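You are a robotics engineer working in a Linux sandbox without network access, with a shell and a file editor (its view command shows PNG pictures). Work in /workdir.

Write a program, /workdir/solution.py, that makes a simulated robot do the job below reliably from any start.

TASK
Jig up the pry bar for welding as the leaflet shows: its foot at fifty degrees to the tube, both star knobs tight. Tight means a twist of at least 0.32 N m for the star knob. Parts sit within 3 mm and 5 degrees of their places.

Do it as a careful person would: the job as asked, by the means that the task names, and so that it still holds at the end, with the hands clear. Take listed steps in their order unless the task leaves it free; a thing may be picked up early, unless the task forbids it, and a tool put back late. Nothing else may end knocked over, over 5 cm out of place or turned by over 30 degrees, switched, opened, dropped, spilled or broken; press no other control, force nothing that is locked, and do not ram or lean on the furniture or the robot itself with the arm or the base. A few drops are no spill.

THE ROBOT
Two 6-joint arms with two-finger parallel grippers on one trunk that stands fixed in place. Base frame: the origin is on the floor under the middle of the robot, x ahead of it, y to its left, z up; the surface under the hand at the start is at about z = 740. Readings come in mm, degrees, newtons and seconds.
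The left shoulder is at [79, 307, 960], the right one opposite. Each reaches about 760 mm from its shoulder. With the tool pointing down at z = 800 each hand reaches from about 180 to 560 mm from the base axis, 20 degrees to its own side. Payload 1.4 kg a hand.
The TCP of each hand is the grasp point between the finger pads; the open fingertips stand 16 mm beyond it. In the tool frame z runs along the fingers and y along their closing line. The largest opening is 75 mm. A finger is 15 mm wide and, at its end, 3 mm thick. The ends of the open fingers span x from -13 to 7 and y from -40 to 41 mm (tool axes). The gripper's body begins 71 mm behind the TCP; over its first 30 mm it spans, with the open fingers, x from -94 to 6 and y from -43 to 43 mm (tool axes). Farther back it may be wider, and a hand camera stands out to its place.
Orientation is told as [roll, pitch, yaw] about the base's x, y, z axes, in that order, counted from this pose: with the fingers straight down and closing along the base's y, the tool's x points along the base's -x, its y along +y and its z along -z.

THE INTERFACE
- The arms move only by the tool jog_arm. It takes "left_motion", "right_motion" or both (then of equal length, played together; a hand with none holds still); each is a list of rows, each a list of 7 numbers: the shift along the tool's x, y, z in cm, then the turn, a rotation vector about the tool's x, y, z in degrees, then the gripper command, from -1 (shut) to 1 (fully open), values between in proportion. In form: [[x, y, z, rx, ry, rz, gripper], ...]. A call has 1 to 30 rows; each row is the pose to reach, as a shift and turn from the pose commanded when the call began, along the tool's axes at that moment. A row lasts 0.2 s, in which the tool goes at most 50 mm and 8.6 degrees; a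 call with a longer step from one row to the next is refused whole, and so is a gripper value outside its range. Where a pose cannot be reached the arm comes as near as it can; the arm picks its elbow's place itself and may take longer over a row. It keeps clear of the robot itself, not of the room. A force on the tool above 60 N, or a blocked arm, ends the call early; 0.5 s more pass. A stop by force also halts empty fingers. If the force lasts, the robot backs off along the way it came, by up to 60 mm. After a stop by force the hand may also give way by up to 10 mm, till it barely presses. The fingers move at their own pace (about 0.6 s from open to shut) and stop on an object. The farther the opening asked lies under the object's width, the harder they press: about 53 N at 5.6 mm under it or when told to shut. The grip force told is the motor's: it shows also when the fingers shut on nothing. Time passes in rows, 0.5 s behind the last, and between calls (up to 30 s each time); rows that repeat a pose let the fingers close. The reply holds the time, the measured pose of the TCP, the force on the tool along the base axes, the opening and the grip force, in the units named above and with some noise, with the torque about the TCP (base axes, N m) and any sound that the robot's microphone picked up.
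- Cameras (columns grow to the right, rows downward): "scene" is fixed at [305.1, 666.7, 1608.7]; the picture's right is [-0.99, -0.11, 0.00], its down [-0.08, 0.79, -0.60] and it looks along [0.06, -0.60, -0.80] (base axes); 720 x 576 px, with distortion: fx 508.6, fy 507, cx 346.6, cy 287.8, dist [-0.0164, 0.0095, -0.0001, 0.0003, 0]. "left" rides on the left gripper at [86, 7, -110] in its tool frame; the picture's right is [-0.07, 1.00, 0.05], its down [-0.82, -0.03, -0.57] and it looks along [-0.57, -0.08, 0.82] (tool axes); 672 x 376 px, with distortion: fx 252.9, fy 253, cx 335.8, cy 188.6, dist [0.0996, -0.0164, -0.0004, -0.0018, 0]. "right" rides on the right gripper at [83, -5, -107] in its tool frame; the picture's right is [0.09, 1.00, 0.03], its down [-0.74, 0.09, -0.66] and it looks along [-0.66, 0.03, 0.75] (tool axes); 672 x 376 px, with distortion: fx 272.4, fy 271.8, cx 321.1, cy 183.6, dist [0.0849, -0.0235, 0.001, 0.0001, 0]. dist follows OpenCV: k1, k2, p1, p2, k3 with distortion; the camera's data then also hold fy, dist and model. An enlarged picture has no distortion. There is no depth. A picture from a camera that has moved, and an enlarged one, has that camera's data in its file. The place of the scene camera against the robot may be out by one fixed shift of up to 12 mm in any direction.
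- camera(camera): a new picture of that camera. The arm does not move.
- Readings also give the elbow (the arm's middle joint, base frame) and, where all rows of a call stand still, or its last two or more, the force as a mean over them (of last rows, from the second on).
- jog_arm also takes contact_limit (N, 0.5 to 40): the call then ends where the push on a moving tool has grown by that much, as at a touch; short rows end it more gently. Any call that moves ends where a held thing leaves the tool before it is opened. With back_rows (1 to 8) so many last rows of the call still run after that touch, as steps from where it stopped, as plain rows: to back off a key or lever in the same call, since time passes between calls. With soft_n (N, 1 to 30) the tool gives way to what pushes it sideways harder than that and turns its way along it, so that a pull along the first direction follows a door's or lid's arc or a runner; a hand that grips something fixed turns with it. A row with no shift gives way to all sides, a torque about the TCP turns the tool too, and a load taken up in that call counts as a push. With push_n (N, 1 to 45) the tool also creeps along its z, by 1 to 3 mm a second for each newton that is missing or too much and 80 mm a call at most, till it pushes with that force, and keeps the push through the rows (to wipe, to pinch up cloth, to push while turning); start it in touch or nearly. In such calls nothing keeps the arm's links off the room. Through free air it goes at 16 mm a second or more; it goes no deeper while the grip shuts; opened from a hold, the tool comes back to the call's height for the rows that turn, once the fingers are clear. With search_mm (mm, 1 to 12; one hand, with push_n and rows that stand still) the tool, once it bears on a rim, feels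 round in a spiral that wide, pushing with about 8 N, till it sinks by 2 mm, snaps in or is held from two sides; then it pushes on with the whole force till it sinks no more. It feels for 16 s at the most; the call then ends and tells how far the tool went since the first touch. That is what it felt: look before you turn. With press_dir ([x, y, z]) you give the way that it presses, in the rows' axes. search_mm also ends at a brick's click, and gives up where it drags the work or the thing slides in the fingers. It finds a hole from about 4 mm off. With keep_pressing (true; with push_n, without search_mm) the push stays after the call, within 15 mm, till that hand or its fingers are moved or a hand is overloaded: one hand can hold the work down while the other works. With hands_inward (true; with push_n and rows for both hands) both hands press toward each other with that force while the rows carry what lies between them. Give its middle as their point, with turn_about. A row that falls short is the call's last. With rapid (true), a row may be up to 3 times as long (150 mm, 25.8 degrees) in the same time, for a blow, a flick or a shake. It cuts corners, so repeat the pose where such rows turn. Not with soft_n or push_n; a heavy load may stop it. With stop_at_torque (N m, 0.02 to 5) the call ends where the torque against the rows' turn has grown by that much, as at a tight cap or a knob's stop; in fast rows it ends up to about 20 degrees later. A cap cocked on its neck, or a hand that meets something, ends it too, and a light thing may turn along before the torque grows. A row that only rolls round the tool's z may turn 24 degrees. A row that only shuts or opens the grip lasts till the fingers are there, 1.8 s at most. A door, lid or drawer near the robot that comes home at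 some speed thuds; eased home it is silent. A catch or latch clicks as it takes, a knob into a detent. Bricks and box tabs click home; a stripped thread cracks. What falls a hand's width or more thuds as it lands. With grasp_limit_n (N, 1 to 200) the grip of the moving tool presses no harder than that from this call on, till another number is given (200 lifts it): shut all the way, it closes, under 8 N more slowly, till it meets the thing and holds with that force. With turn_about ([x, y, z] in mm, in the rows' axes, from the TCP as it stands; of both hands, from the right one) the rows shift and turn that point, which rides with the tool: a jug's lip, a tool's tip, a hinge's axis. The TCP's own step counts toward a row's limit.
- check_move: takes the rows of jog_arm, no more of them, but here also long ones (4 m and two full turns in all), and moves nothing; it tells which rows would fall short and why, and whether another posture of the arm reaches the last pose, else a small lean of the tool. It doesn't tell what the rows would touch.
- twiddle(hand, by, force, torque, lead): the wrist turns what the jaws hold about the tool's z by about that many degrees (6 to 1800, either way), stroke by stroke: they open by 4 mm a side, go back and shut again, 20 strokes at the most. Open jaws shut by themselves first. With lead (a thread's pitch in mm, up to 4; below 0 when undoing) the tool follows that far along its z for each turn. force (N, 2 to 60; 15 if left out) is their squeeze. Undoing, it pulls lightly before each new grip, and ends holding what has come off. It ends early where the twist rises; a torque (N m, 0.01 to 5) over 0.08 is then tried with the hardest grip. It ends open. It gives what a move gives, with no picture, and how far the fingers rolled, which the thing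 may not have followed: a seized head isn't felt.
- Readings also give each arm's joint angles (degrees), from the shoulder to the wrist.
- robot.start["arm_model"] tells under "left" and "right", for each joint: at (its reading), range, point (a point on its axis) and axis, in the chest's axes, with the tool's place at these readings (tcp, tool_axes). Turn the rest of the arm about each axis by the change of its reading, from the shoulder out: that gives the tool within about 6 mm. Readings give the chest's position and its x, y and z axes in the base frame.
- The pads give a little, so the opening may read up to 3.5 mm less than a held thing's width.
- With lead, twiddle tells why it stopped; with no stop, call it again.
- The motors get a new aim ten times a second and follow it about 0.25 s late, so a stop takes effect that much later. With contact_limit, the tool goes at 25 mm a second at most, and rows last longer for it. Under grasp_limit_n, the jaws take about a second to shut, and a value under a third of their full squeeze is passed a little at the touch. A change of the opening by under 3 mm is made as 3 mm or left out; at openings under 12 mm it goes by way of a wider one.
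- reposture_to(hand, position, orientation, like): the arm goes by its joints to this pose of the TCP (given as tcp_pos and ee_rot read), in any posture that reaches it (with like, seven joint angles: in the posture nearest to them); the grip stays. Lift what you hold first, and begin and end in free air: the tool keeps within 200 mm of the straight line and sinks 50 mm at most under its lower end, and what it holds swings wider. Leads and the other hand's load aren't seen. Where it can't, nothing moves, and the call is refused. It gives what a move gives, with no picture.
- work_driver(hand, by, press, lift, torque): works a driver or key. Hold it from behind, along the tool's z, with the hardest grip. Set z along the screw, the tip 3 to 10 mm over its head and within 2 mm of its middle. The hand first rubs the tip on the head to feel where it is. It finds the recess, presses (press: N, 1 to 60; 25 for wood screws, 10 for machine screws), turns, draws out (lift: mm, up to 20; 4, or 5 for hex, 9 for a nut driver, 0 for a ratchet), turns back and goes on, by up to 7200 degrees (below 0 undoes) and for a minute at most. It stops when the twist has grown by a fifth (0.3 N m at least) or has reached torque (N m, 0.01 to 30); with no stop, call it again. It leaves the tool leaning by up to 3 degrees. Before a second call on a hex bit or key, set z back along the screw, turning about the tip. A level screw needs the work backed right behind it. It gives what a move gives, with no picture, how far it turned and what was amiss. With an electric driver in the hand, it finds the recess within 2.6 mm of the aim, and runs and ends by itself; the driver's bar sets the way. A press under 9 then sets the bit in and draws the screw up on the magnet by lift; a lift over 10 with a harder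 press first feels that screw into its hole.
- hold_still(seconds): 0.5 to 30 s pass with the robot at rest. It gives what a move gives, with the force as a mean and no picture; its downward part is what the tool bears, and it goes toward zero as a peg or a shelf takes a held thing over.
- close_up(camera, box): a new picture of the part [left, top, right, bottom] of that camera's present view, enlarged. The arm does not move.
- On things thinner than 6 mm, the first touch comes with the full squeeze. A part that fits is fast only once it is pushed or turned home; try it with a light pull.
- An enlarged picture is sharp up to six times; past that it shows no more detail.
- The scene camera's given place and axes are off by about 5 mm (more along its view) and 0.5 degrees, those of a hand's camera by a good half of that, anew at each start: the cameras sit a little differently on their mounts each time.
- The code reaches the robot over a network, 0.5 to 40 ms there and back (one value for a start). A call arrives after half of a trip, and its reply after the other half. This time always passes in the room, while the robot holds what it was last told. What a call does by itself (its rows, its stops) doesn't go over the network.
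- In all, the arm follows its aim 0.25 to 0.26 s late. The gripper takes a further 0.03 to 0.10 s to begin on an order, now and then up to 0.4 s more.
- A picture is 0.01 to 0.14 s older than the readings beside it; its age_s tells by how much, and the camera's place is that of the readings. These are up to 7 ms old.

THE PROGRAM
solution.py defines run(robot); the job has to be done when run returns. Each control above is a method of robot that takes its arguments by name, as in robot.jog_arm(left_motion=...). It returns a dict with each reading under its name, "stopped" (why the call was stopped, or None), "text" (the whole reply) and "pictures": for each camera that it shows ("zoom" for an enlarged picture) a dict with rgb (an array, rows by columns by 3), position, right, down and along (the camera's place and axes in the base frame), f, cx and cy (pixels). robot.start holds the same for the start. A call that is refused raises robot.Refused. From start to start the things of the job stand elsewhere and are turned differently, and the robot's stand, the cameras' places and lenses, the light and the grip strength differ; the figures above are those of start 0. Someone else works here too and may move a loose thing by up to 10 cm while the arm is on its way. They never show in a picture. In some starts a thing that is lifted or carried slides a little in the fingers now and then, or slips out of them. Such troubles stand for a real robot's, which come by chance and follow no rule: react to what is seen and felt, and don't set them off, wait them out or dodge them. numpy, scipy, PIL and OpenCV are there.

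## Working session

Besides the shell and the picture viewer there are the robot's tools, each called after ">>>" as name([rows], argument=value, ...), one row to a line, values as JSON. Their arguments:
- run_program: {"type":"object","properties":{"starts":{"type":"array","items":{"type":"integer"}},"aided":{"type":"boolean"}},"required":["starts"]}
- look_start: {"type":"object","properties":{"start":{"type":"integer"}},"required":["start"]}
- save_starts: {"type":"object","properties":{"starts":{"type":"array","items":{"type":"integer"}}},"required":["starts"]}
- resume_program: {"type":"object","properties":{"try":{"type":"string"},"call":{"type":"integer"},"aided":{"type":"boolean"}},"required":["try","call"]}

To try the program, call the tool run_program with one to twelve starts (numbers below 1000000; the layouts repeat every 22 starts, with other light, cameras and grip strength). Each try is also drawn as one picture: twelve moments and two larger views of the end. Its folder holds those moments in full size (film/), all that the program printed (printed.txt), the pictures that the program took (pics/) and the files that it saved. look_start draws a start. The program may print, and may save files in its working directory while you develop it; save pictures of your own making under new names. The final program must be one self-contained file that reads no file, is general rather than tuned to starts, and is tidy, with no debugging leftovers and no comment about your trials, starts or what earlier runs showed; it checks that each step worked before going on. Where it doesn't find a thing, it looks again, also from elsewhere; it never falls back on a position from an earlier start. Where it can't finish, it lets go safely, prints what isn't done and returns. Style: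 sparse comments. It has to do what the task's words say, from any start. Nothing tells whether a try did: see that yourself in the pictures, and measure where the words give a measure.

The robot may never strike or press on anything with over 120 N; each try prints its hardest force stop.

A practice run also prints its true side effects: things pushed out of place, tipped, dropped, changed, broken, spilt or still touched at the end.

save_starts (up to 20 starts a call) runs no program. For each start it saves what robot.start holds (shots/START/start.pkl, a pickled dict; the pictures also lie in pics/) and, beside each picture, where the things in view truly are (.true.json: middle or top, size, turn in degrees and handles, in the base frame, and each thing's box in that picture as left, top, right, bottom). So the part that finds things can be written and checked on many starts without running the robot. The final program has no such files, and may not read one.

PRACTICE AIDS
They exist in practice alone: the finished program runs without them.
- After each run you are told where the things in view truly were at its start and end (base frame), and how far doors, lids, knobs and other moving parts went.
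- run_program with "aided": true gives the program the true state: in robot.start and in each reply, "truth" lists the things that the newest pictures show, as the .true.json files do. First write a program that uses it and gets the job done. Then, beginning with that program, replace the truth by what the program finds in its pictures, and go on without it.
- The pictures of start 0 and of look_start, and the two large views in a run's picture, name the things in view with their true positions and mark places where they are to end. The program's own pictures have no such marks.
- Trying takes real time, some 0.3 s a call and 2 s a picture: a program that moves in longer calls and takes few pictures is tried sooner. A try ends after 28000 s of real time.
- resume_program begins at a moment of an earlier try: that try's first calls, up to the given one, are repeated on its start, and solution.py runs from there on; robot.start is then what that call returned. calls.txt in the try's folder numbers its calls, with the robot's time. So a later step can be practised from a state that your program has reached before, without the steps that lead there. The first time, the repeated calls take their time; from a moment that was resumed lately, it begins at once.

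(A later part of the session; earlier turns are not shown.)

```bash
cd /workdir && cat src/g_plan.py
```

```text
# ---------------------------------------------------------------- planning

ROUND = spin(np.arange(0, 360, 15.0))
# The poses of a part that cannot be told from the plain one.
SYMMETRY = {"pin": ROUND, "chill": ROUND, "saddle": ROUND[::12], "knob": ROUND[::4],
            "sleeve": np.vstack([ROUND, turned(ROUND, 180 * X, 17 * Z)])}
# How far each part goes down between first meeting the jig and sitting in its place.
DEPTH = {"chill": 12, "saddle": 12, "pin": 13, "block": 12, "tube": 17, "sleeve": 20, "foot": 35, "strap": 23, "knob": 6}
WEIGHT = {"tube": 4.0, "foot": 6.5, "block": 4.0, "strap": 2.0, "saddle": 1.5}
# The ways in which the jaws can close on a part, each with the spots to close on.
PINCHES = {
    "pin": [(Y, box([0], [0], (-7, 6, 16, 26))), (Z, [(0, 0, 9)])],
    "chill": [(Y, box([0], [0], (-6.5, 7.5, 11))), (Z, [(11, 0, 7)])],
    "saddle": [(X, [(0, 0, 8), (0, 19, 8), (0, 24, 20), (0, 0, -6.5)]), (Y, box((0, 7), [0], (7, 14, 21))),
               (Y, box((-6, 0, 6), [24], [21]))],
    "block": [(rot(-3 * Z) @ Y, box((0, 13, 26, 40), [0], (7, 19))), (Z, box((0, 17, 34, 52), (-10, 10), [13]))],
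    "tube": [(Y, box((-125, -94, -62, -36, -12), [0], [10])), (Z, box((-94, -62, -30), (-12, 12), [10]))],
    "sleeve": [(Y, box([0], [0], (17, 28))), (Z, [(0, 0, 17)])],
    "foot": [(Y, box((16, 31), [-12], (5, 22, 39))), (rot(6.75 * Z) @ Y, box((52, 69), [-10], (5, 22, 39))),
             (Z, box((36, 52, 68), [-10], [22]))],
    "strap": [(X, box([0], (-30, -10, 10, 34), [40])), (X, box([0], [36], (8, 24))), (Y, [(0, 36, 14)]),
              (Z, box([0], (-35, -14, 14), [40])), *[(rot(a * Y) @ X, box([0], (-8, 8), [40])) for a in (-24, 24)]],
    "knob": [(Y, [(0, 0, 15)]), (X, [(0, 0, 15)]), (Z, [(13, 0, 15)])],
}
PAD = np.array([(x, 0, TIP - z) for z in np.r_[1:27:2, 29:66:4] for x in np.arange(5, -6.5 - 0.9 * z, -2 - 3 * (z > 27))])
PLAY, EDGE_GRIP_COST = 8.0, 7.0
# Where no grip can be reached, the jaws may close askew by these turns.
SKEWS = np.vstack([at_height(circle(angle, 8))[:, [0, 2, 1]] for angle in (12, 22, 32)])
# The foot goes in tip first and drawn back, where its taper leaves room; it then pushes the tube home and slides on.
TIP_FIRST = pose([(-18, -2.5, 36), (-8, 0.2, 36), (2.5, -0.8, 36)], rot(8 * Y))

Hold = collections.namedtuple("Hold", "cost grip width pose")
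Route = collections.namedtuple("Route", "cost legs pose", defaults=[None])


def symmetry(kind, scale):
    poses = SYMMETRY.get(kind, ROUND[:1])
    return pose(poses[:, :3, 3] * scale, poses[:, :3, :3])


def pinches(kind, shape, scale, hand_points):
    """The sound grips on a part: what speaks against each, the tool's pose in the part's frame, and the width."""
    rows, weight = [], shape.filling[0].mean(0)
    turns = (rot(np.outer(np.arange(0, 360, 15), Y))[:, None] @ rot([0 * Z, 180 * Z])).reshape(-1, 3, 3)
    depths = pose(np.outer(np.array([2.5, 6, 11]) - TIP, Z))
    for way, spots in PINCHES[kind]:
        for spot in np.multiply(spots, scale):
            on_axis = len(SYMMETRY.get(kind, ())) > 1 and norm(spot[:2]) == 0
            R = rot(align(Y, way) * (way[1] < 1)) @ turns[::1 + on_axis]
            grips = (pose(spot, R)[:, None] @ depths).reshape(-1, 4, 4)
            solids = shape.body.solids[:2] if kind == "saddle" and spot @ way > 20 else shape.body.solids
            first, last = Body(solids).span(apply(grips, PAD), way)
            low, high = first.min(1, keepdims=True), last.max(1, keepdims=True)
            touch = (first < low + 1.2) & (last > high - 1.2) & (PAD[:, 2] > -12)
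            if kind in ("pin", "chill", "sleeve") and way[2] == 0:
                touch &= np.abs(apply(grips, PAD)[..., 0]) < 1.5
            count = touch.sum(1, keepdims=True) + 1e-6
            middle = touch @ PAD / count
            spread = (norm(PAD - middle[:, None]) * touch).sum(1) / count[:, 0] + 1e-6
            lever = norm(np.cross(apply(grips, middle[:, None])[:, 0] - weight, way))
            grips = shifted(grips, (low + high) / 2 * way)
            cost = (5 + WEIGHT.get(kind, 0.8) * lever / 12) / spread + {0: 0, 1: 1.5}.get(way[2], EDGE_GRIP_COST)
            sound = (spread > 1.5) & (high - low < OPEN - PLAY)[:, 0]
            sound &= (shape.body.distance(apply(grips, hand_points)) > 0.07 * norm(hand_points)).all(1)
            rows += zip(cost[sound], grips[sound], (high - low)[sound, 0])
    return [np.array(column) for column in zip(*rows)]


def jaw_span(shape, grips):
    """How far a part reaches to either side between the fingers."""
    x, y, z = np.moveaxis(apply(np.float32(inv(grips)), shape.skin), -1, 0)
    between = (z < TIP + 1.5) & (x < 7.5) & (x > -8.5 - 0.9 * (TIP - z))
    return np.where(between, y, 99).min(-1), np.where(between, y, -99).max(-1)


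def slack(arm, tools, widths, obstacles, floor=-np.inf):
    """How much more room than it wants the hand has at each of these poses."""
    shut, wider = (np.float32(np.vstack([finger_points(width), PALM_SKIN, arm.fitting_points])) for width in (0, 1))
    widths, wanted = np.float32(np.broadcast_to(widths, len(tools))), 0.035 * norm(shut - TIP * Z)
    spare = np.full(len(tools), 8.0)
    for step in (9, 1):
        hopeful = np.flatnonzero(spare > -3)
        for i in np.array_split(hopeful, len(hopeful) // (300 * step) + 1):
            points = apply(np.float32(tools[i]), shut[::step] + np.multiply.outer(widths[i], (wider - shut)[::step]))
            spare[i] = (np.minimum(obstacles.distance(points, 14), points[..., 2] - floor) - wanted[::step]).min(1)
    return spare


def shortfall(value, enough, unit_size, least):
    return np.where(value < least, np.inf, (np.maximum(enough - value, 0) / unit_size) ** 2)


def backed(tool, distance):
    return tool @ pose(-distance * Z)


def cheapest(costs, groups):
    """The index of the lowest finite cost of each group, in the order of their costs."""
    order = np.argsort(costs)[:np.isfinite(costs).sum()]
    return order[np.sort(np.unique(groups[order], return_index=True)[1])]


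def varied(holds, count):
    """The best holds that differ from each other."""
    holds = sorted((hold for hold in holds if hold.cost < np.inf), key=COST)
    grips = np.reshape([hold.grip for hold in holds], (-1, 4, 4))
    return [holds[i] for i in distinct((grips[:, :3] * (25, 0, 30, 1)).reshape(-1, 12), count, 9.5)]


COST = operator.attrgetter("cost")


class Planner:
    """Chooses the grips by which a part gets from where it is to its place, from hand to hand if need be."""

    def __init__(self, room, kind):
        self.room, self.kind, self.shape = room, kind, room.shapes[kind]
        hand_points = np.vstack([PALM_SKIN] + [arm.housing for arm in room.arms])
        self.costs, self.grips, self.widths = pinches(kind, self.shape, room.plate.scale, hand_points)
        self.symmetry, self.plain_costs = symmetry(kind, room.plate.scale), self.costs

    def refresh(self):
        self.costs = self.plain_costs

    def tire_of(self, grip):
        """Makes a grip and its like dearer, so that a repeated attempt comes to use another."""
        distance, angle = gap(self.grips, grip)
        self.costs = self.costs + 1.0 * (distance + angle < 20)

    def rate(self, arm, tools, widths, obstacles, placing, leeway=0.0, via=()):
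        """What speaks against each of these tool poses."""
        costs = np.full(len(tools), np.inf)
        i = np.flatnonzero((tools[:, 2, 2] < 0.1) & (inverse(arm.base, tools)[1] > -15))
        if not len(i):
            return costs
        tools, openings = tools[i], widths[i] + PLAY
        passed = [shifted(tools, (DEPTH[self.kind] + 12) * Z), backed(tools, 35)] + [each[i] for each in via]
        q, margin = arm.joints(np.array([tools] + passed), 3)
        q, margin = q[:3], np.minimum(margin[0], margin.min(0) + 2)
        elevation = unit((tools @ arm.given_mount - tools)[:, :3, 3])[:, 2]
        cost = (angle_between(tools[:, :3, 2], -Z) / 50) ** 2 + shortfall(margin, 7, 5, 0.5 - leeway)
        cost += shortfall(elevation, 0.55, 0.3 if placing else 0.5, -0.2)
        k = np.flatnonzero(cost < np.inf)
        cost[k] += shortfall(slack(arm, tools[k], openings[k], obstacles, self.room.bench), 3.5, 2.5, -0.5 - leeway / 2)
        k = np.flatnonzero(cost < np.inf)
        for k in np.array_split(k, len(k) // 300 + 1)[:len(k)]:
            gaps = self.room.clearance(arm, q[:, k], obstacles + self.room.parked(arm.partner), hand=False)
            cost[k] += shortfall(gaps.reshape(3, -1).min(0), 30, 14, 3 - leeway)
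            cost[k] += shortfall(slack(arm, backed(tools[k], 20), openings[k], obstacles), 2, 2.5, -1 - leeway / 2)
        costs[i] = cost
        return costs

    def holds(self, arm, poses, obstacles, placing, held=None, via=()):
        """The holds that an arm can have on the part at any of these poses: with any grip, or with the one it has."""
        costs, grips, widths = (np.array([value]) for value in held[:3]) if held else (self.costs, self.grips, self.widths)
        s, g = np.indices((len(poses), len(grips))).reshape(2, -1)
        leeway = 3.0 * bool(held)
        cost = costs[g] + self.rate(arm, shifted(poses, leeway * Z)[s] @ grips[g], widths[g], obstacles, placing, leeway,
                                    [poses[s] @ T @ grips[g] for T in via])
        return [Hold(cost[k], grips[g[k]], widths[g[k]], poses[s[k]]) for k in cheapest(cost, g * 4 + s % 4)]

    def skew_holds(self, arm, part, obstacles):
        """Holds in which the jaws close askew on a lying part, with the poses into which they may turn it."""
        poses = (part.T @ self.symmetry)[::1 + (len(self.symmetry) > 6)]
        s, g, k = np.indices((len(poses), len(self.grips), len(SKEWS))).reshape(3, -1)
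        tools = poses[s] @ self.grips[g] @ turned(np.eye(4), SKEWS, (TIP - 6) * Z)[k]
        i = np.flatnonzero((tools[:, 2, 2] < -0.3) & (inverse(arm.base, tools)[1] > -15) & (self.costs[g] < 5))
        i = i[arm.joints(tools[i], 2)[1] > 0] if len(i) else i
        i = self.room.rng.permutation(i)[:4000]
        low, high = jaw_span(part.shape, inv(part.T) @ tools[i])
        tools, widths, g = tools[i] @ pose(np.outer(low + high, Y / 2)), high - low, g[i]
        cost = self.costs[g] + 2 + norm(SKEWS[k[i]]) / 6
        cost[(widths > OPEN - PLAY) | (widths < self.widths[g] - 1)] = np.inf
        i = np.flatnonzero(cost < np.inf)
        cost[i] += self.rate(arm, tools[i], widths[i], obstacles + part.body, False)
        return [Hold(cost[k], self.grips[g[k]], widths[k], tools[k] @ inv(self.grips[g[k]])) for k in cheapest(cost, g)]

    def partners(self, arm, hold, others):
        """What it costs to join a hold with each of the other hand's, and that hand's grip in doing so."""
        taker = arm.partner
        grips = self.symmetry[:, None] @ np.array([other.grip for other in others])
        widths = np.array([other.width for other in others]) + PLAY
        local = inv(hold.grip) @ grips
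        s, g = np.nonzero(local[..., 2, 2] < 0.6)
        cost = np.full(grips.shape[:2], np.inf)
        cost[s, g] = 4 + shortfall(slack(taker, local[s, g], widths[g], jaws(hold.width + 3) + arm.fittings), 6, 2.5, 0.5)
        return cost.min(0), grips[cost.argmin(0), np.arange(len(others))]

    def meeting(self, arm, grip, other_grip):
        """A pose in the air, low over the work, at which both hands can have these grips on the part."""
        room, hands = self.room, ((arm, grip), (arm.partner, other_grip))
        spots = room.rng.uniform((300, -150, room.bench + 90), (540, 200, room.bench + 280), (12000, 3))
        R = Rotation.from_quat(room.rng.normal(size=(len(spots), 4))).as_matrix()
        poses = pose(spots - R @ self.shape.centre, R)
        for hand, held in hands:
            poses = poses[inverse(hand.base, poses @ held)[1] > 4]
        if not len(poses):
            return None
        q, margin = zip(*[hand.joints(np.array([poses @ held, backed(poses @ held, 60)]), 2) for hand, held in hands])
        centres = apply(poses, [self.shape.centre])[:, 0]
        cost = shortfall(np.min(margin, (0, 1)), 18, 8, 3) + centres[:, 2] / 60 + norm(centres - room.plate.centre) / 100
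        cost += sum(np.maximum((poses @ held)[:, 2, 2], 0) for _, held in hands)
        cost += shortfall(90 - np.abs(q)[..., 4].max((0, 1)), 40, 12, 8)
        obstacles = room.standing() + TRUNK
        for i in np.argsort(cost)[:min(80, np.isfinite(cost).sum())]:
            if obstacles.distance(apply(poses[i], self.shape.skin)).min() > 30 and all(
                    room.clearance(hand, q[k][:, i], obstacles).min() > 25
                    and room.clearance(hand, q[k][:, i], hand.partner.body(q[1 - k][0, i]), hand=False).min() > 20
                    for k, (hand, _) in enumerate(hands)):
                return poses[i]
        return None

    def extended(self, route, others):
        """The routes that go on from this one by handing the part over."""
        arm, hold = route.legs[-1]
        costs, grips = self.partners(arm, hold, others) if others else ((), ())
        return [Route(route.cost + cost + other.cost, route.legs + [(arm.partner, other._replace(grip=grip))])
                for cost, grip, other in zip(costs, grips, others) if cost < np.inf]

    def routes(self, starts, ends):
        """Chains of holds that lead from a starting hold to a final one, the cheapest first."""
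        found, chains = [], []
        for arm, holds in starts.items():
            final = {hold.grip.tobytes(): hold for hold in ends[arm][::-1]}
            found += [Route(hold.cost + end.cost, [(arm, hold)], end.pose)
                      for hold in holds if (end := final.get(hold.grip.tobytes()))]
            chains += [Route(hold.cost, [(arm, hold)]) for hold in varied(holds, 14)]
        finals = {arm: varied(holds, 40) for arm, holds in ends.items()}
        free = varied(map(Hold, self.costs, self.grips, self.widths, self.grips), 120)
        for _ in range(3):
            bound = min([chain.cost for chain in chains], default=np.inf) + 5
            yield from sorted((route for route in found if route.cost < bound), key=COST)[:6]
            found = [route for route in found if route.cost >= bound]
            found += [route for chain in chains for route in self.extended(chain, finals[chain.legs[-1][0].partner])]
            yield from sorted((route for route in found if route.cost < bound + 6), key=COST)[:6]
            found = [route for route in found if route.cost >= bound + 6]
            longer = {id(route.legs[-1][1].pose): route for route in sorted(
                (route for chain in chains for route in self.extended(chain, free)), key=COST, reverse=True)}
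            chains = sorted(longer.values(), key=COST)[:30]
        yield from sorted((route for route in found if route.cost < np.inf), key=COST)[:20]

    def route(self, starts, ends):
        """The cheapest route whose handovers can be reached, with the pose to which the part goes first."""
        for route in self.routes(starts, ends):
            meetings = [self.meeting(arm, a.grip, b.grip) for (arm, a), (_, b) in zip(route.legs, route.legs[1:])]
            if all(meeting is not None for meeting in meetings):
                return route._replace(pose=meetings[0]) if meetings else route
        return None
```

```bash
cd /workdir && head -c 29000 src/h_hands.py
```

```text
# ---------------------------------------------------------------- handling

THREAD_PITCH, SNUG_TORQUE, FINAL_TORQUE, PROOF_TORQUE = 1.25, 0.25, 0.7, 0.5
# How far, in mm and degrees, a part may be off when it has been set into its place, and when it surely lies on its seat.
SET_IN, LYING = (np.diag(np.power(spread, -2.0)) for spread in ((3, 3, 0.6, 3, 3, 4), (3, 3, 0.05, 0.3, 0.3, 2)))


def longest_run(flags):
    runs = [list(run) for flag, run in itertools.groupby(range(len(flags)), flags.__getitem__) if flag]
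    return max(runs, key=len, default=[])


def levelled(part, goal):
    """The part's pose with the height and the tilt of the goal."""
    T = turned(part.T, align(part.T[:3, 2], goal[:3, 2]), part.centre)
    return shifted(T, (goal - T)[2, 3] * Z)


class Hands:
    """Takes parts up, hands them over and sets them in, guided by the cameras."""

    def __init__(self, room):
        self.room = room
        self.studs = Shape([prism(circle(4, 16, spot), 0, STUD_TOP) for spot in STUDS], scale=room.plate.scale)

    def pictures(self, cameras, thing, border):
        views = [self.room.picture_of(camera, apply(thing.T, thing.shape.corners), border) for camera in cameras]
        return [view for view in views if view]

    def locate(self, part, views, spread, scene_slack):
        """Finds a part near where it is thought to be."""
        room, cover = self.room, self.room.standing(part)
        slacks = [0 if view.arm else scene_slack for view in views]

        def fit_from(T, reaches):
            return Fit([Thing(part.kind, part.shape, T)], views, cover, spread, reaches, slacks, 0.008)

        fits = [fit_from(part.T, reaches) for reaches in ((2, 1, 0.7), (5, 3, 1.5, 0.7))]
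        if max(fit.support for fit in fits) < 0.75:
            gallery = Gallery(part.kind, part.shape, part.centre, views, cover)
            steps = room.rng.multivariate_normal(np.zeros(6), np.linalg.inv(information(spread)), 3000) * 2
            tried = shifted(turned(part.T, steps[:, 3:], part.centre), steps[:, :3])
            better, _ = climb(gallery.score, tried, [(12, 40, 1.2, 2), (3, 60, 0.6, 1)], room.rng, part.shape)
            fits += [fit_from(T, (3, 1.5, 0.7)) for T in better]
        poses = np.array([fit.T for fit in fits])
        steps = np.c_[apply(poses, [part.shape.centre])[:, 0] - part.centre, rotvec(poses @ inv(part.T))]
        surprise = np.log1p((steps @ information(spread) * steps).sum(1))
        fit = fits[np.argmax([fit.support for fit in fits] - 0.04 * surprise)]
        if fit.support < 0.42:
            raise Lost(part)
        part.T = fit.T
        return fit

    def look_at(self, part, arm, spread, scene_slack=2.0):
        return self.locate(part, self.pictures([arm, None], part, 18), spread, scene_slack)

    def inspect(self, arm, scene_slack=2.0):
        """Finds how the part sits in the fingers."""
        part, axes = arm.load, np.kron(np.eye(2), arm.tool[:3, :3])
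        part.T = arm.tool @ arm.grip
        firm, slid = (axes * np.power(spread, -2.0) @ axes.T for spread in ((3, 0.7, 3, 3, 8, 3), (8, 1, 8, 5, 40, 5)))
        try:
            self.look_at(part, arm, firm, scene_slack)
        except Lost:
            self.locate(part, self.pictures([arm, None], part, 45), slid, scene_slack)
        arm.grip = inv(arm.tool) @ part.T

    def jig(self):
        return [self.room.plate, Thing("studs", self.studs, self.room.plate.T)] + self.room.seated

    def sight_jig(self, arm):
        """Corrects the arm's model, for this place only, by what its camera sees of the jig."""
        marks, views = self.jig(), self.pictures([arm], self.room.plate, 8)
        lever, centre = np.eye(6), np.mean([mark.centre for mark in marks], 0)
        lever[:3, 3:] = np.radians(np.cross(np.eye(3), arm.tool[:3, 3] - centre)).T
        spread, cover = lever.T @ information((3, 0.7)) @ lever, self.room.standing() + arm.cargo()
        fits = [Fit(marks, views, cover, spread, reaches) for reaches in ((2, 1, 0.7), (6, 3, 1.5, 0.7))]
        if max(map(SUPPORT, fits)) < 0.55:
            fits.append(Fit(marks, views, cover, spread, (16, 10, 6, 3, 1.5, 0.7)))
        fit = max(fits, key=SUPPORT)
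        if fit.support < 0.45 or fit.found[0] < 100:
            return None
        arm.fix = inv(fit.motion) @ arm.fix
        return fit

    def follow_jig(self):
        """Looks whether the plate has slid on the bench; returns the scene camera's picture of it."""
        marks, views = self.jig(), self.pictures([None], self.room.plate, 10)
        fit = max((Fit(marks, views, self.room.standing(), FLAT, reaches)
                   for reaches in ((2, 1), (8, 4, 2, 1), (25, 15, 8, 4, 2, 1))), key=SUPPORT)
        corners = apply(marks[0].T, marks[0].shape.corners)
        if fit.support > 0.45 and fit.found[0] > 250 and norm(apply(fit.motion, corners) - corners).max() > 1:
            for mark in marks:
                mark.T = fit.motion @ mark.T
        return views

    def go_near(self, arm, tool, way, distance):
        """Travels to a pose that lies as much of this distance short of the given one as the arm can reach."""
        q, margin = arm.joints(shifted(tool, np.outer(np.linspace(distance, 0, 8), way)))
        self.room.travel(arm, q[np.minimum(margin, 2).argmax()])

    def withdraw(self, arm, opening):
        arm.open(opening)
        arm.line(backed(arm.tool, 45))

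    def grasp(self, arm, part, grip, width, obstacles):
        """Brings the open jaws round the part, looking again on the way, and shuts them."""
        tool, plays, distances = part.T @ grip, np.arange(PLAY, 50, 2), np.arange(16, 46, 3)
        spare = np.array([obstacles.distance(apply(tool, finger_points(width + play))).min() for play in plays])
        opening = width + max(plays[np.cumprod(spare > min(spare[0] - 1, 0)).sum() - 1] / 2 + 1, PLAY)
        pads = apply(grip @ pose(np.outer(distances, -Z)), PAD)
        standoff = distances[np.minimum(part.shape.body.distance(pads).min(1), 4).argmax()]
        arm.open(opening)
        self.go_near(arm, backed(tool, standoff + 12), -tool[:3, 2], 35)
        for distance in (standoff, 0):
            self.look_at(part, arm, (4, 3) if distance else (1.5, 1))
            shift, turn = gap(part.T @ grip, tool)
            if shift > 10 or turn > 8:
                raise Trouble(f"the {part.kind} lies otherwise than it seemed")
            if not distance and abs((inv(part.T @ grip) @ arm.tool)[1, 3]) > (opening - width) / 4:
                arm.reach(backed(part.T @ grip, standoff), 1.5)
            arm.reach(backed(part.T @ grip, distance), 3 if distance else 0.8)
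        if gap(arm.tool, part.T @ grip)[0] > 4:
            self.withdraw(arm, opening)
            raise Trouble(f"something keeps the fingers from the {part.kind}")
        arm.open(0)
        if abs(arm.width - width + 1) > 6:
            self.withdraw(arm, max(opening, arm.width + PLAY))
            raise Trouble(f"the jaws missed the {part.kind}")
        arm.load, arm.grip = part, inv(arm.tool) @ part.T
        arm.grip[1, 3] = inv(grip)[1, 3]

    def pick(self, arm, part, hold, lift):
        self.room.park(arm.partner)
        self.grasp(arm, part, inv(part.T) @ hold.pose @ hold.grip, hold.width, self.room.standing(part) + TRUNK)
        arm.reach(shifted(arm.tool, lift * Z), 10)
        self.inspect(arm)

    def let_go(self, arm):
        arm.unload()
        self.withdraw(arm, arm.width + PLAY + 1.5)

    def hand_over(self, giver, grip, width, meeting):
        room, part = self.room, giver.load
        taker = giver.partner
        posture = giver.joints(meeting @ inv(giver.grip))[0]
        if room.clearance(giver, posture, taker.body())[0] < 35:
            room.park(taker)
        room.travel(giver, posture)
        giver.reach(meeting @ inv(giver.grip), 6)
        self.inspect(giver)
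        if gap(part.T @ grip, meeting @ grip)[1] > 10:
            raise Trouble(f"the {part.kind} has turned in the fingers")
        self.grasp(taker, part, grip, width, giver.body())
        self.let_go(giver)
        self.inspect(taker)

    def steer(self, arm, goal, share=1.0, turning=True):
        """Moves the load by a share of what it is off a pose."""
        part = arm.load
        part.T = arm.tool @ arm.grip
        arm.shift(share * (apply(goal, part.shape.centre) - part.centre), turning * rotvec(goal @ inv(part.T)), part.centre)

    def aim(self, arm, goal, depth):
        """Brings the load down to just over a pose, looking after each step."""
        for attempt, height in enumerate(depth + np.r_[9, 6.5, 5, 4, 4, 4, 4]):
            sighted = self.sight_jig(arm)
            if attempt < 2:
                self.inspect(arm, 0.3 if sighted else 2.0)
                if arm.joints(goal @ inv(arm.grip))[1] < -8:
                    raise Trouble(f"the {arm.load.kind} has turned in the fingers")
            off = apply(arm.tool @ arm.grip - goal, arm.load.shape.corners)
            if attempt and norm(off[:, :2]).mean() < 0.4 + 0.12 * attempt and off[:, 2].mean() < height + 5:
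                break
            self.steer(arm, shifted(goal, height * Z), 0.65 if attempt > 1 else 1, attempt < 3)

    def lower(self, arm, goal, beyond=1.5, wiggles=0):
        """Lowers the load to a pose, wiggling it where it sticks; returns how high over the pose it stays."""
        def strain():
            return np.array([(arm.tool - arm.tool_at(arm.aim))[2, 3], arm.reply[arm.side + "_force"][2]])

        shape, ring, free = arm.load.shape, np.vstack([at_height(circle(1, 6))] * 2 + [0 * X]), strain()
        turn, stuck_at = rotvec(goal @ inv(arm.tool @ arm.grip)), []
        for _ in range(36):
            centre, (lag, push) = apply(arm.tool @ arm.grip, shape.centre), strain() - free
            off = centre - apply(goal, shape.centre)
            if (lag < 3 or lag < 7 and push < 6) and off[2] - lag > -beyond:
                sideways = np.clip(0.6 * (norm(off[:2]) - 0.6), 0, 0.7) * unit(off * (1, 1, 0))
                step = min(3.5, off[2] - lag + beyond + 0.5)
                share = step / max(off[2] - 3, step)
                arm.shift(-sideways - step * Z, share * turn, centre)
                turn = (1 - share) * turn
            elif off[2] > 1.8 and sum(height < off[2] + 3 for height in stuck_at) < wiggles:
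                stuck_at.append(off[2])
                turns = np.vstack([1.5 * ring[:6], ring[6:, 1:2] * 2.5 * Z]) * min(40 / shape.radius, 1)
                arm.send(arm.displaced(2 * ring, turns, centre))
            else:
                break
        return off[2]

    def slide_in(self, arm, way, goal):
        """Moves the foot on along its way, lets its heel down past the stop pin, and sets it level."""
        for waypoint in way:
            self.sight_jig(arm)
            self.steer(arm, waypoint)
            self.steer(arm, waypoint, 0.65, False)
        height = 14 + self.lower(arm, shifted(way[-1], -14 * Z), 0)
        return height if height > 18 else self.lower(arm, goal @ pose(TIP_FIRST[-1, :3, 3] * (1, 1, 0)), wiggles=2)

    def seat(self, arm, goal):
        """Sets the load into its place; where it does not go in, tries a little nearer and farther."""
        part = arm.load
        way = goal @ TIP_FIRST if part.kind == "foot" else goal[None]
        depth = (12 if part.kind == "foot" else DEPTH[part.kind]) * self.room.plate.scale
        self.room.park(arm.partner)
        self.go_near(arm, shifted(way[0] @ inv(arm.grip), (depth + 12) * Z), Z, 10)
        for offset in np.outer((0, 1.5, -1.5, 3, -3), unit((goal[:3, 3] - self.room.camera(arm).eye) * (1, 1, 0))):
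            entry, *onward = shifted(way, offset)
            self.aim(arm, entry, depth)
            height = self.lower(arm, entry, 0 if onward else 1.5, 2)
            if onward and height < 5:
                height = self.slide_in(arm, onward, shifted(goal, offset))
            if height < min(3.5, depth / 2):
                return
            rise = apply(entry - arm.tool_at(arm.aim) @ arm.grip, part.shape.centre)[2] + depth + 10
            arm.shift((rise + WEIGHT.get(part.kind, 0)) * Z)
        raise Trouble(f"the {part.kind} does not go into its place")

    def true_up(self, arm, goal):
        """Lets the load stand, and pushes it lengthwise on its seat until it lies just short of its stop pin."""
        part, opening = arm.unload(), arm.width + PLAY + 1.5
        try:
            for attempt in range(4):
                arm.open(opening)
                part.T = levelled(part, goal)
                self.look_at(part, arm, LYING, 0.3 if self.sight_jig(arm) else 2.0)
                miss = apply(part.T - goal, part.shape.centre) @ goal[:3, 0] + 0.3
                if abs(miss) < 0.8 + 0.2 * attempt:
                    break
                arm.open(0)
                way, start, steps = -np.sign(miss) * goal[:3, 0], arm.tool, 0
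                while (arm.tool - start)[:3, 3] @ way < abs(miss) and steps < 7 + abs(miss):
                    arm.shift(way)
                    steps += 1
                arm.shift(-0.6 * (steps - (arm.tool - start)[:3, 3] @ way) * way)
        finally:
            self.withdraw(arm, opening)

    def set_down(self, arm, goal):
        self.room.park(arm.partner)
        self.go_near(arm, shifted(goal @ inv(arm.grip), 15 * Z), Z, 10)
        self.lower(arm, goal, 10)
        self.let_go(arm)

    def turning_arc(self, knob, seat):
        """The arm, and its longest run of tool poses, by which a knob can be turned clockwise."""
        room, options = self.room, []
        obstacles = room.standing(knob) + TRUNK
        for arm, lean in itertools.product(room.arms, (15, 30, 40, 46)):
            grip = pose(14 * Z, rot((180 - lean) * Y)) @ pose((6 - TIP) * Z)
            ring = seat @ spin(np.arange(360, 0, -8.0)) @ grip
            q, margin = arm.joints(np.array([ring, shifted(ring, 12 * Z), backed(ring, 35)]))
            free = (margin.min(0) > 2) & (slack(arm, ring, 50, obstacles) > 0)
            free &= room.clearance(arm, q[0], obstacles + room.parked(arm.partner), hand=False) > 15
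            run = np.int32(longest_run(np.tile(free, 2)))
            run = run[max(len(run) - 24, 0) // 2:][:24] % len(ring)
            options.append((len(run) - lean / 6 if len(run) > 2 else -99, arm, ring[run]))
        return max(options, key=operator.itemgetter(0))[1:]

    def screw(self, knob, seat):
        """Turns a knob down its stud, stroke by stroke, until it takes the final twist."""
        arm, arc = self.turning_arc(knob, seat)
        if len(arc) < 3:
            raise Trouble("no hand can turn the knob")
        self.room.park(arm.partner)
        height, opening = np.clip((inv(seat) @ knob.T)[2, 3], 0, 8), 38 * self.room.plate.scale + 12
        entry, lead = shifted(arc[len(arc) // 2], height * Z), THREAD_PITCH * 8 * (len(arc) - 1) / 360
        self.go_near(arm, backed(entry, 27), -entry[:3, 2], 15)
        arm.open(opening)
        try:
            for distance in (15, 0):
                self.sight_jig(arm)
                arm.reach(backed(entry, distance), 1.5)
            arm.send(arm.joints(shifted(arc[len(arc) // 2::-1], height * Z))[0])
            for _ in range(int((height + 2.5) / lead) + 2):
                heights = np.maximum(height - np.linspace(0, lead, len(arc)), 0)
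                q, height = arm.joints(shifted(arc, np.outer(heights, Z)))[0], heights[-1]
                if self.stroke(arm, q, seat[:3, 3]):
                    return arm
                arm.open(opening)
                arm.send(q[norm(q - arm.aim).argmin()::-1])
            raise Trouble("the knob does not get tight")
        finally:
            self.withdraw(arm, opening)

    def stroke(self, arm, q, axis):
        """Grips the knob and turns it through these postures; tells whether it has become tight."""
        arm.open(0)
        if arm.width < 28:
            raise Trouble("the jaws missed the knob")
        if not arm.send(q[1:], stop_at_torque=SNUG_TORQUE):
            return False
        rest = q[norm(q - arm.q).argmin() + 1:]
        if not len(rest) or not arm.send(arm.rows(rest[:10], turn=3.2), stop_at_torque=FINAL_TORQUE):
            return False
        arm.shift(0 * Z, -7 * Z, axis)
        torque = arm.reply[arm.side + "_ft_torque"][2]
        arm.send(arm.q)
        return torque > PROOF_TORQUE
```

```bash
cd /workdir && tail -c +29001 src/h_hands.py; cat src/i_job.py
```

```text
# ----------------------------------------------------------------- the job

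Place = collections.namedtuple("Place", "kind spot height yaw", defaults=(0, 0))
KNOB_SEAT, KNOB_START = 45, 52
STEPS = [
    [Place("chill", CHILL_HOLE)] + [Place("saddle", hole) for hole in SADDLE_HOLES],
    [Place("pin", hole) for hole in PIN_HOLES],
    [Place("block", BLOCK_HOLES[0])],
    [Place("tube", CHILL_HOLE, 15)],
    [Place("sleeve", CHILL_HOLE, 15)],
    [Place("foot", (86.6, -74.4), 0, 50)],
    [Place("strap", stud) for stud in STUDS],
    [Place("knob", stud, KNOB_START) for stud in STUDS],
]
HELD_DOWN_BY = {"chill": "tube", "saddle": "tube", "tube": "strap", "strap": "knob"}


class Job:
    def __init__(self, robot):
        self.room = Room(robot)
        self.filled, self.tight = {}, set()
        self.hands, self.planners = None, {}

    def get_ready(self):
        room = self.room
        room.find_plate()
        room.rescale(np.mean(room.learn_arms()))
        self.set_up()
        self.take_stock()

    def set_up(self):
        self.hands = Hands(self.room)
        self.planners = {kind: Planner(self.room, kind) for kind in KIT}

    def holder(self):
        return next((arm for arm in self.room.arms if arm.load), None)

    def loose_parts(self):
        return [part for part in self.room.parts if part not in self.room.seated]

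    def recheck(self, parts, views):
        """Keeps those of the parts that the pictures still show."""
        room = self.room
        for part in parts:
            again = match(room, part.kind, part.shape, part.T[None], views, room.standing(part))
            part.T = again.T
            if again.merit < 0.62:
                room.parts.remove(part)

    def search_bench(self):
        """Looks over the whole bench for the boards and the parts; returns guesses for those still missing."""
        room = self.room
        views = room.survey(AREA, room.likely_spots(300), 8, (220, 340))
        del room.fixtures[2:]
        board = Search(room, views).board([jig_board_shape(room.plate.scale)], 0.45)
        room.recalibrate(views, [room.plate] + [board] * bool(board))
        Search(room, views).board([bar_board_shape(stretch) for stretch in (0.95, 1, 1.06)], 0.34)
        self.recheck(self.loose_parts(), views)
        return Search(room, views).parts(0.7)

    def take_stock(self):
        for guess in sorted(self.search_bench(), key=MERIT, reverse=True):
            if guess.merit > 0.4 and guess.kind in missing_kinds(self.room):
                self.look_round(guess.centre, 30 + guess.shape.radius / 2)

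    def look_round(self, centre, radius):
        """Looks closely at a patch of the bench, for the parts that are missing."""
        views, area = self.room.survey_patch(centre, radius, 3 + (radius > 100))
        self.recheck([part for part in self.loose_parts() if norm((part.centre - centre)[:2]) < radius], views)
        Search(self.room, views, area).parts(0.68)

    def goals(self, place):
        goal = self.room.plate.at(*place[1:])
        if place.kind == "sleeve" and STEPS[3][0] in self.filled:
            goal[:2, 3] = self.filled[STEPS[3][0]].T[:2, 3]
        return goal @ (ROUND if place.kind == "knob" else self.planners[place.kind].symmetry)

    def misfit(self, part, place):
        """How far a part is from its place, in mm and degrees."""
        goals = self.goals(place)
        distance, angle = gap(goals @ pose(part.shape.centre), part.T @ pose(part.shape.centre))
        if len(goals) > 2:
            angle = angle_between(goals[:, :3, 2], part.T[:3, 2])
        return distance.min(), angle.min()

    def sits(self, part, place):
        distance, angle = self.misfit(part, place)
        return distance < 2.2 and angle < 3.8

    def verify(self, part, place, arm=None):
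        """Measures whether a part sits in its place: from where the arm is, and in doubt from more sides."""
        room, hands = self.room, self.hands
        with contextlib.suppress(Lost):
            if arm and hands.look_at(part, arm, SET_IN, 0.3 if hands.sight_jig(arm) else 2) and self.sits(part, place):
                return True
        spots = apply(part.T, part.shape.filling[0][:20])
        room.clear_view(spots)
        hands.follow_jig()
        views, arm = hands.pictures([None], part, 20), min(room.arms, key=lambda each: norm(each.base - part.centre))
        for _ in room.tour(arm, spots, 3, (150, 260), room.bench + 85, np.tile(0.3 * np.eye(3), (len(spots), 1, 1))):
            if hands.sight_jig(arm):
                views += hands.pictures([arm], part, 20)
        hands.locate(part, views, (4, 10), 0.3)
        return self.sits(part, place)

    def accept(self, part, place):
        """Counts a part as seated, and from now on as a landmark of the jig."""
        goals = self.goals(place)
        goal = goals[gap(goals, part.T)[1].argmin()]
        part.T = levelled(part, goal)
        if part.kind in ("chill", "saddle", "pin", "block", "knob"):
            part.T[:3, 3] = goal[:3, 3]
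        self.filled[place] = part
        self.room.seated = list(self.filled.values())

    def vacate(self, place):
        self.filled.pop(place)
        self.tight.discard(place)
        self.room.seated = list(self.filled.values())

    def plan(self, part, goals):
        """The best way to bring a part to one of these poses, or None."""
        room, planner, holder = self.room, self.planners[part.kind], self.holder()
        obstacles = room.standing(part) + TRUNK
        via = TIP_FIRST[::2] if part.kind == "foot" else ()
        ends = {arm: planner.holds(arm, goals, obstacles, True, None, via) for arm in room.arms}
        if holder:
            held = Hold(0.0, inv(holder.grip), holder.width + 1, part.T)
            ends[holder] += planner.holds(holder, goals, obstacles, True, held, via)
            return planner.route({holder: [held]}, ends)
        starts = {arm: planner.holds(arm, part.T @ planner.symmetry, obstacles, False) for arm in room.arms}
        route = planner.route(starts, ends)
        if route and route.legs[0][1].cost < 9:
            return route
        return planner.route({arm: starts[arm] + planner.skew_holds(arm, part, obstacles) for arm in room.arms}, ends)

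    def take(self, part, goals, route):
        """Gets the part into a hand that can bring it to one of the goals; returns that hand and that goal."""
        if not self.holder():
            arm, hold = route.legs[0]
            self.planners[part.kind].tire_of(hold.grip)
            self.hands.pick(arm, part, hold, DEPTH[part.kind] + 15)
        for _ in range(6):
            route = self.plan(part, goals)
            if not route:
                break
            if len(route.legs) == 1:
                return self.holder(), route.pose
            _, hold = route.legs[1]
            self.hands.hand_over(self.holder(), hold.grip, hold.width, route.pose)
        self.put_aside()
        raise Trouble(f"the {part.kind} cannot be brought to its place as it is held")

    def resting_places(self, part, rests):
        """Poses in which the part lies by itself on a board."""
        room, poses = self.room, [np.zeros((0, 4, 4))]
        R = rot(room.rng.uniform(0, 360, (400, 1)) * Z) @ np.array(rests)[room.rng.integers(len(rests), size=400), :3, :3]
        for board in room.fixtures[2:]:
            spots = apply(board.T, at_height(room.rng.uniform((-130, -75), (130, 75), (len(R), 2))))
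            tried = pose(spots - R @ part.shape.centre, R)
            tried[:, 2, 3] = board.body.high[0, 2] - (R[:, 2] @ part.shape.corners.T).min(1)
            others = room.standing(part, board) + Body(board.body.solids[1:])
            poses.append(tried[others.distance(apply(tried, part.shape.skin[::3])).min(1) > 15][:60])
        return np.concatenate(poses)

    def put_aside(self):
        """Lays down what a hand holds: on a firm face if the grip allows, else as it is held."""
        arm = self.holder()
        part, obstacles = arm.load, self.room.standing() + TRUNK
        held = Hold(0.0, inv(arm.grip), arm.width + 1, part.T)
        firm = [T for T, tilt in part.shape.rests if tilt > 12]
        hanging = [pose(R=rot(angle * Y)) @ arm.grip for angle in (180, 160)]
        for rests in (firm, [T for T, _ in part.shape.rests], hanging):
            holds = self.planners[part.kind].holds(arm, self.resting_places(part, rests), obstacles, True, held)
            if holds:
                return self.hands.set_down(arm, holds[0].pose)
        raise Trouble(f"there is no place to lay the {part.kind} down")

    def fit_one(self, places):
        """Fills one of these places."""
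        room, hands, holder = self.room, self.hands, self.holder()
        parts = [holder.load] if holder else self.loose_parts()
        pairs = [(part, place) for place in places for part in parts if part.kind == place.kind]
        options = [(route, part, place) for part, place in pairs if (route := self.plan(part, self.goals(place)))]
        if not options:
            self.put_aside() if holder else self.take_stock()
            raise Trouble(f"no {places[0].kind} " + ("can be brought to its place" if pairs else "is to be seen"))
        route, part, place = min(options, key=lambda option: option[0].cost)
        sliding = part.kind in ("tube", "foot")
        if sliding and self.misfit(part, place)[0] < 12:
            (arm, hold), goal = route.legs[0], self.goals(place)[0]
            hands.pick(arm, part, hold, 2)
            hands.aim(arm, goal, 0)
            hands.lower(arm, goal, wiggles=2)
        else:
            arm, goal = self.take(part, self.goals(place), route)
            hands.seat(arm, goal @ pose(1.5 * X * (part.kind == "tube")))
        hands.true_up(arm, goal) if sliding else hands.let_go(arm)
        if not self.verify(part, place, arm):
            raise Trouble("the {} sits {:.1f} mm and {:.1f} degrees off".format(part.kind, *self.misfit(part, place)))
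        self.accept(part, place)
        self.planners[part.kind].refresh()

    def tighten(self, place):
        knob, seat = self.filled[place], place._replace(height=KNOB_SEAT)
        self.room.seated.remove(knob)
        try:
            arm = self.hands.screw(knob, self.goals(seat)[0])
            self.hands.look_at(knob, arm, np.diag([1, 1, 0.05, 1, 1, 0.003]))
            if not self.verify(knob, seat, arm):
                raise Trouble("the knob binds before it is down on its strap")
            self.accept(knob, seat)
            self.filled[place] = self.filled.pop(seat)
            self.tight.add(place)
        finally:
            self.room.seated = list(self.filled.values())

    def review(self):
        """Looks whether all that was seated still sits in its place."""
        room, views = self.room, self.hands.follow_jig()
        for place, part in list(self.filled.items()):
            fit = max((Fit([part], views, room.standing(part), FLAT, reaches) for reaches in ((2, 1), (8, 4, 2, 1))),
                      key=SUPPORT)
            shift = norm(apply(fit.motion, part.centre) - part.centre)
            if part.kind != "knob" and fit.expected.sum() > 0.4 * part.shape.aspects[3].mean():
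                if fit.support < 0.35 or shift > 1.8:
                    self.vacate(place)
                    if self.verify(part, place):
                        self.accept(part, place)

    def recover(self, trouble, count):
        lost = isinstance(trouble, Lost) and trouble.part in self.loose_parts()
        if self.holder() and (lost or count % 3 == 0):
            self.put_aside()
        if lost:
            self.room.parts.remove(trouble.part)
            self.look_round(trouble.part.centre, 100 + trouble.part.shape.radius / 2)

    def advance(self):
        """Does the next thing that the leaflet asks for; tells whether there was one."""
        if not self.holder():
            self.review()
        for step in STEPS:
            places = [place for place in step if place not in self.filled]
            if any(HELD_DOWN_BY.get(place.kind) == other.kind for place in places for other in self.filled):
                return False
            if places:
                self.fit_one(places)
                return True
        for place in STEPS[-1]:
            if place not in self.tight:
                self.tighten(place)
                return True
        return False

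    def work(self):
        pending, setbacks = [], collections.Counter()
        while max(setbacks.values(), default=0) < 10:
            try:
                if pending:
                    self.recover(*pending.pop())
                if not self.advance():
                    return
            except Trouble as trouble:
                print(f"Setback: {trouble}.")
                stage = len(self.filled) + len(self.tight)
                setbacks[stage] += 1
                pending = [(trouble.with_traceback(None), setbacks[stage])]

    def leave(self):
        """Empties the hands and takes them clear of the work."""
        for _ in range(3):
            with contextlib.suppress(Trouble):
                if self.holder():
                    self.put_aside()
        for arm in list(self.room.berths) * 2:
            with contextlib.suppress(Trouble):
                self.room.park(arm)

    def undone(self):
        empty = [f"a {place.kind} is not in its place" for step in STEPS for place in step if place not in self.filled]
        return empty + ["a knob is not tight" for place in STEPS[-1] if place not in self.tight]


def run(robot):
    job = Job(robot)
    try:
        job.get_ready()
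        job.work()
    except (Trouble, robot.Refused) as trouble:
        print(f"Giving up: {trouble}.")
    job.leave()
    print("Not done: " + "; ".join(job.undone()) + "." if job.undone() else "The pry bar is jigged up.")
```

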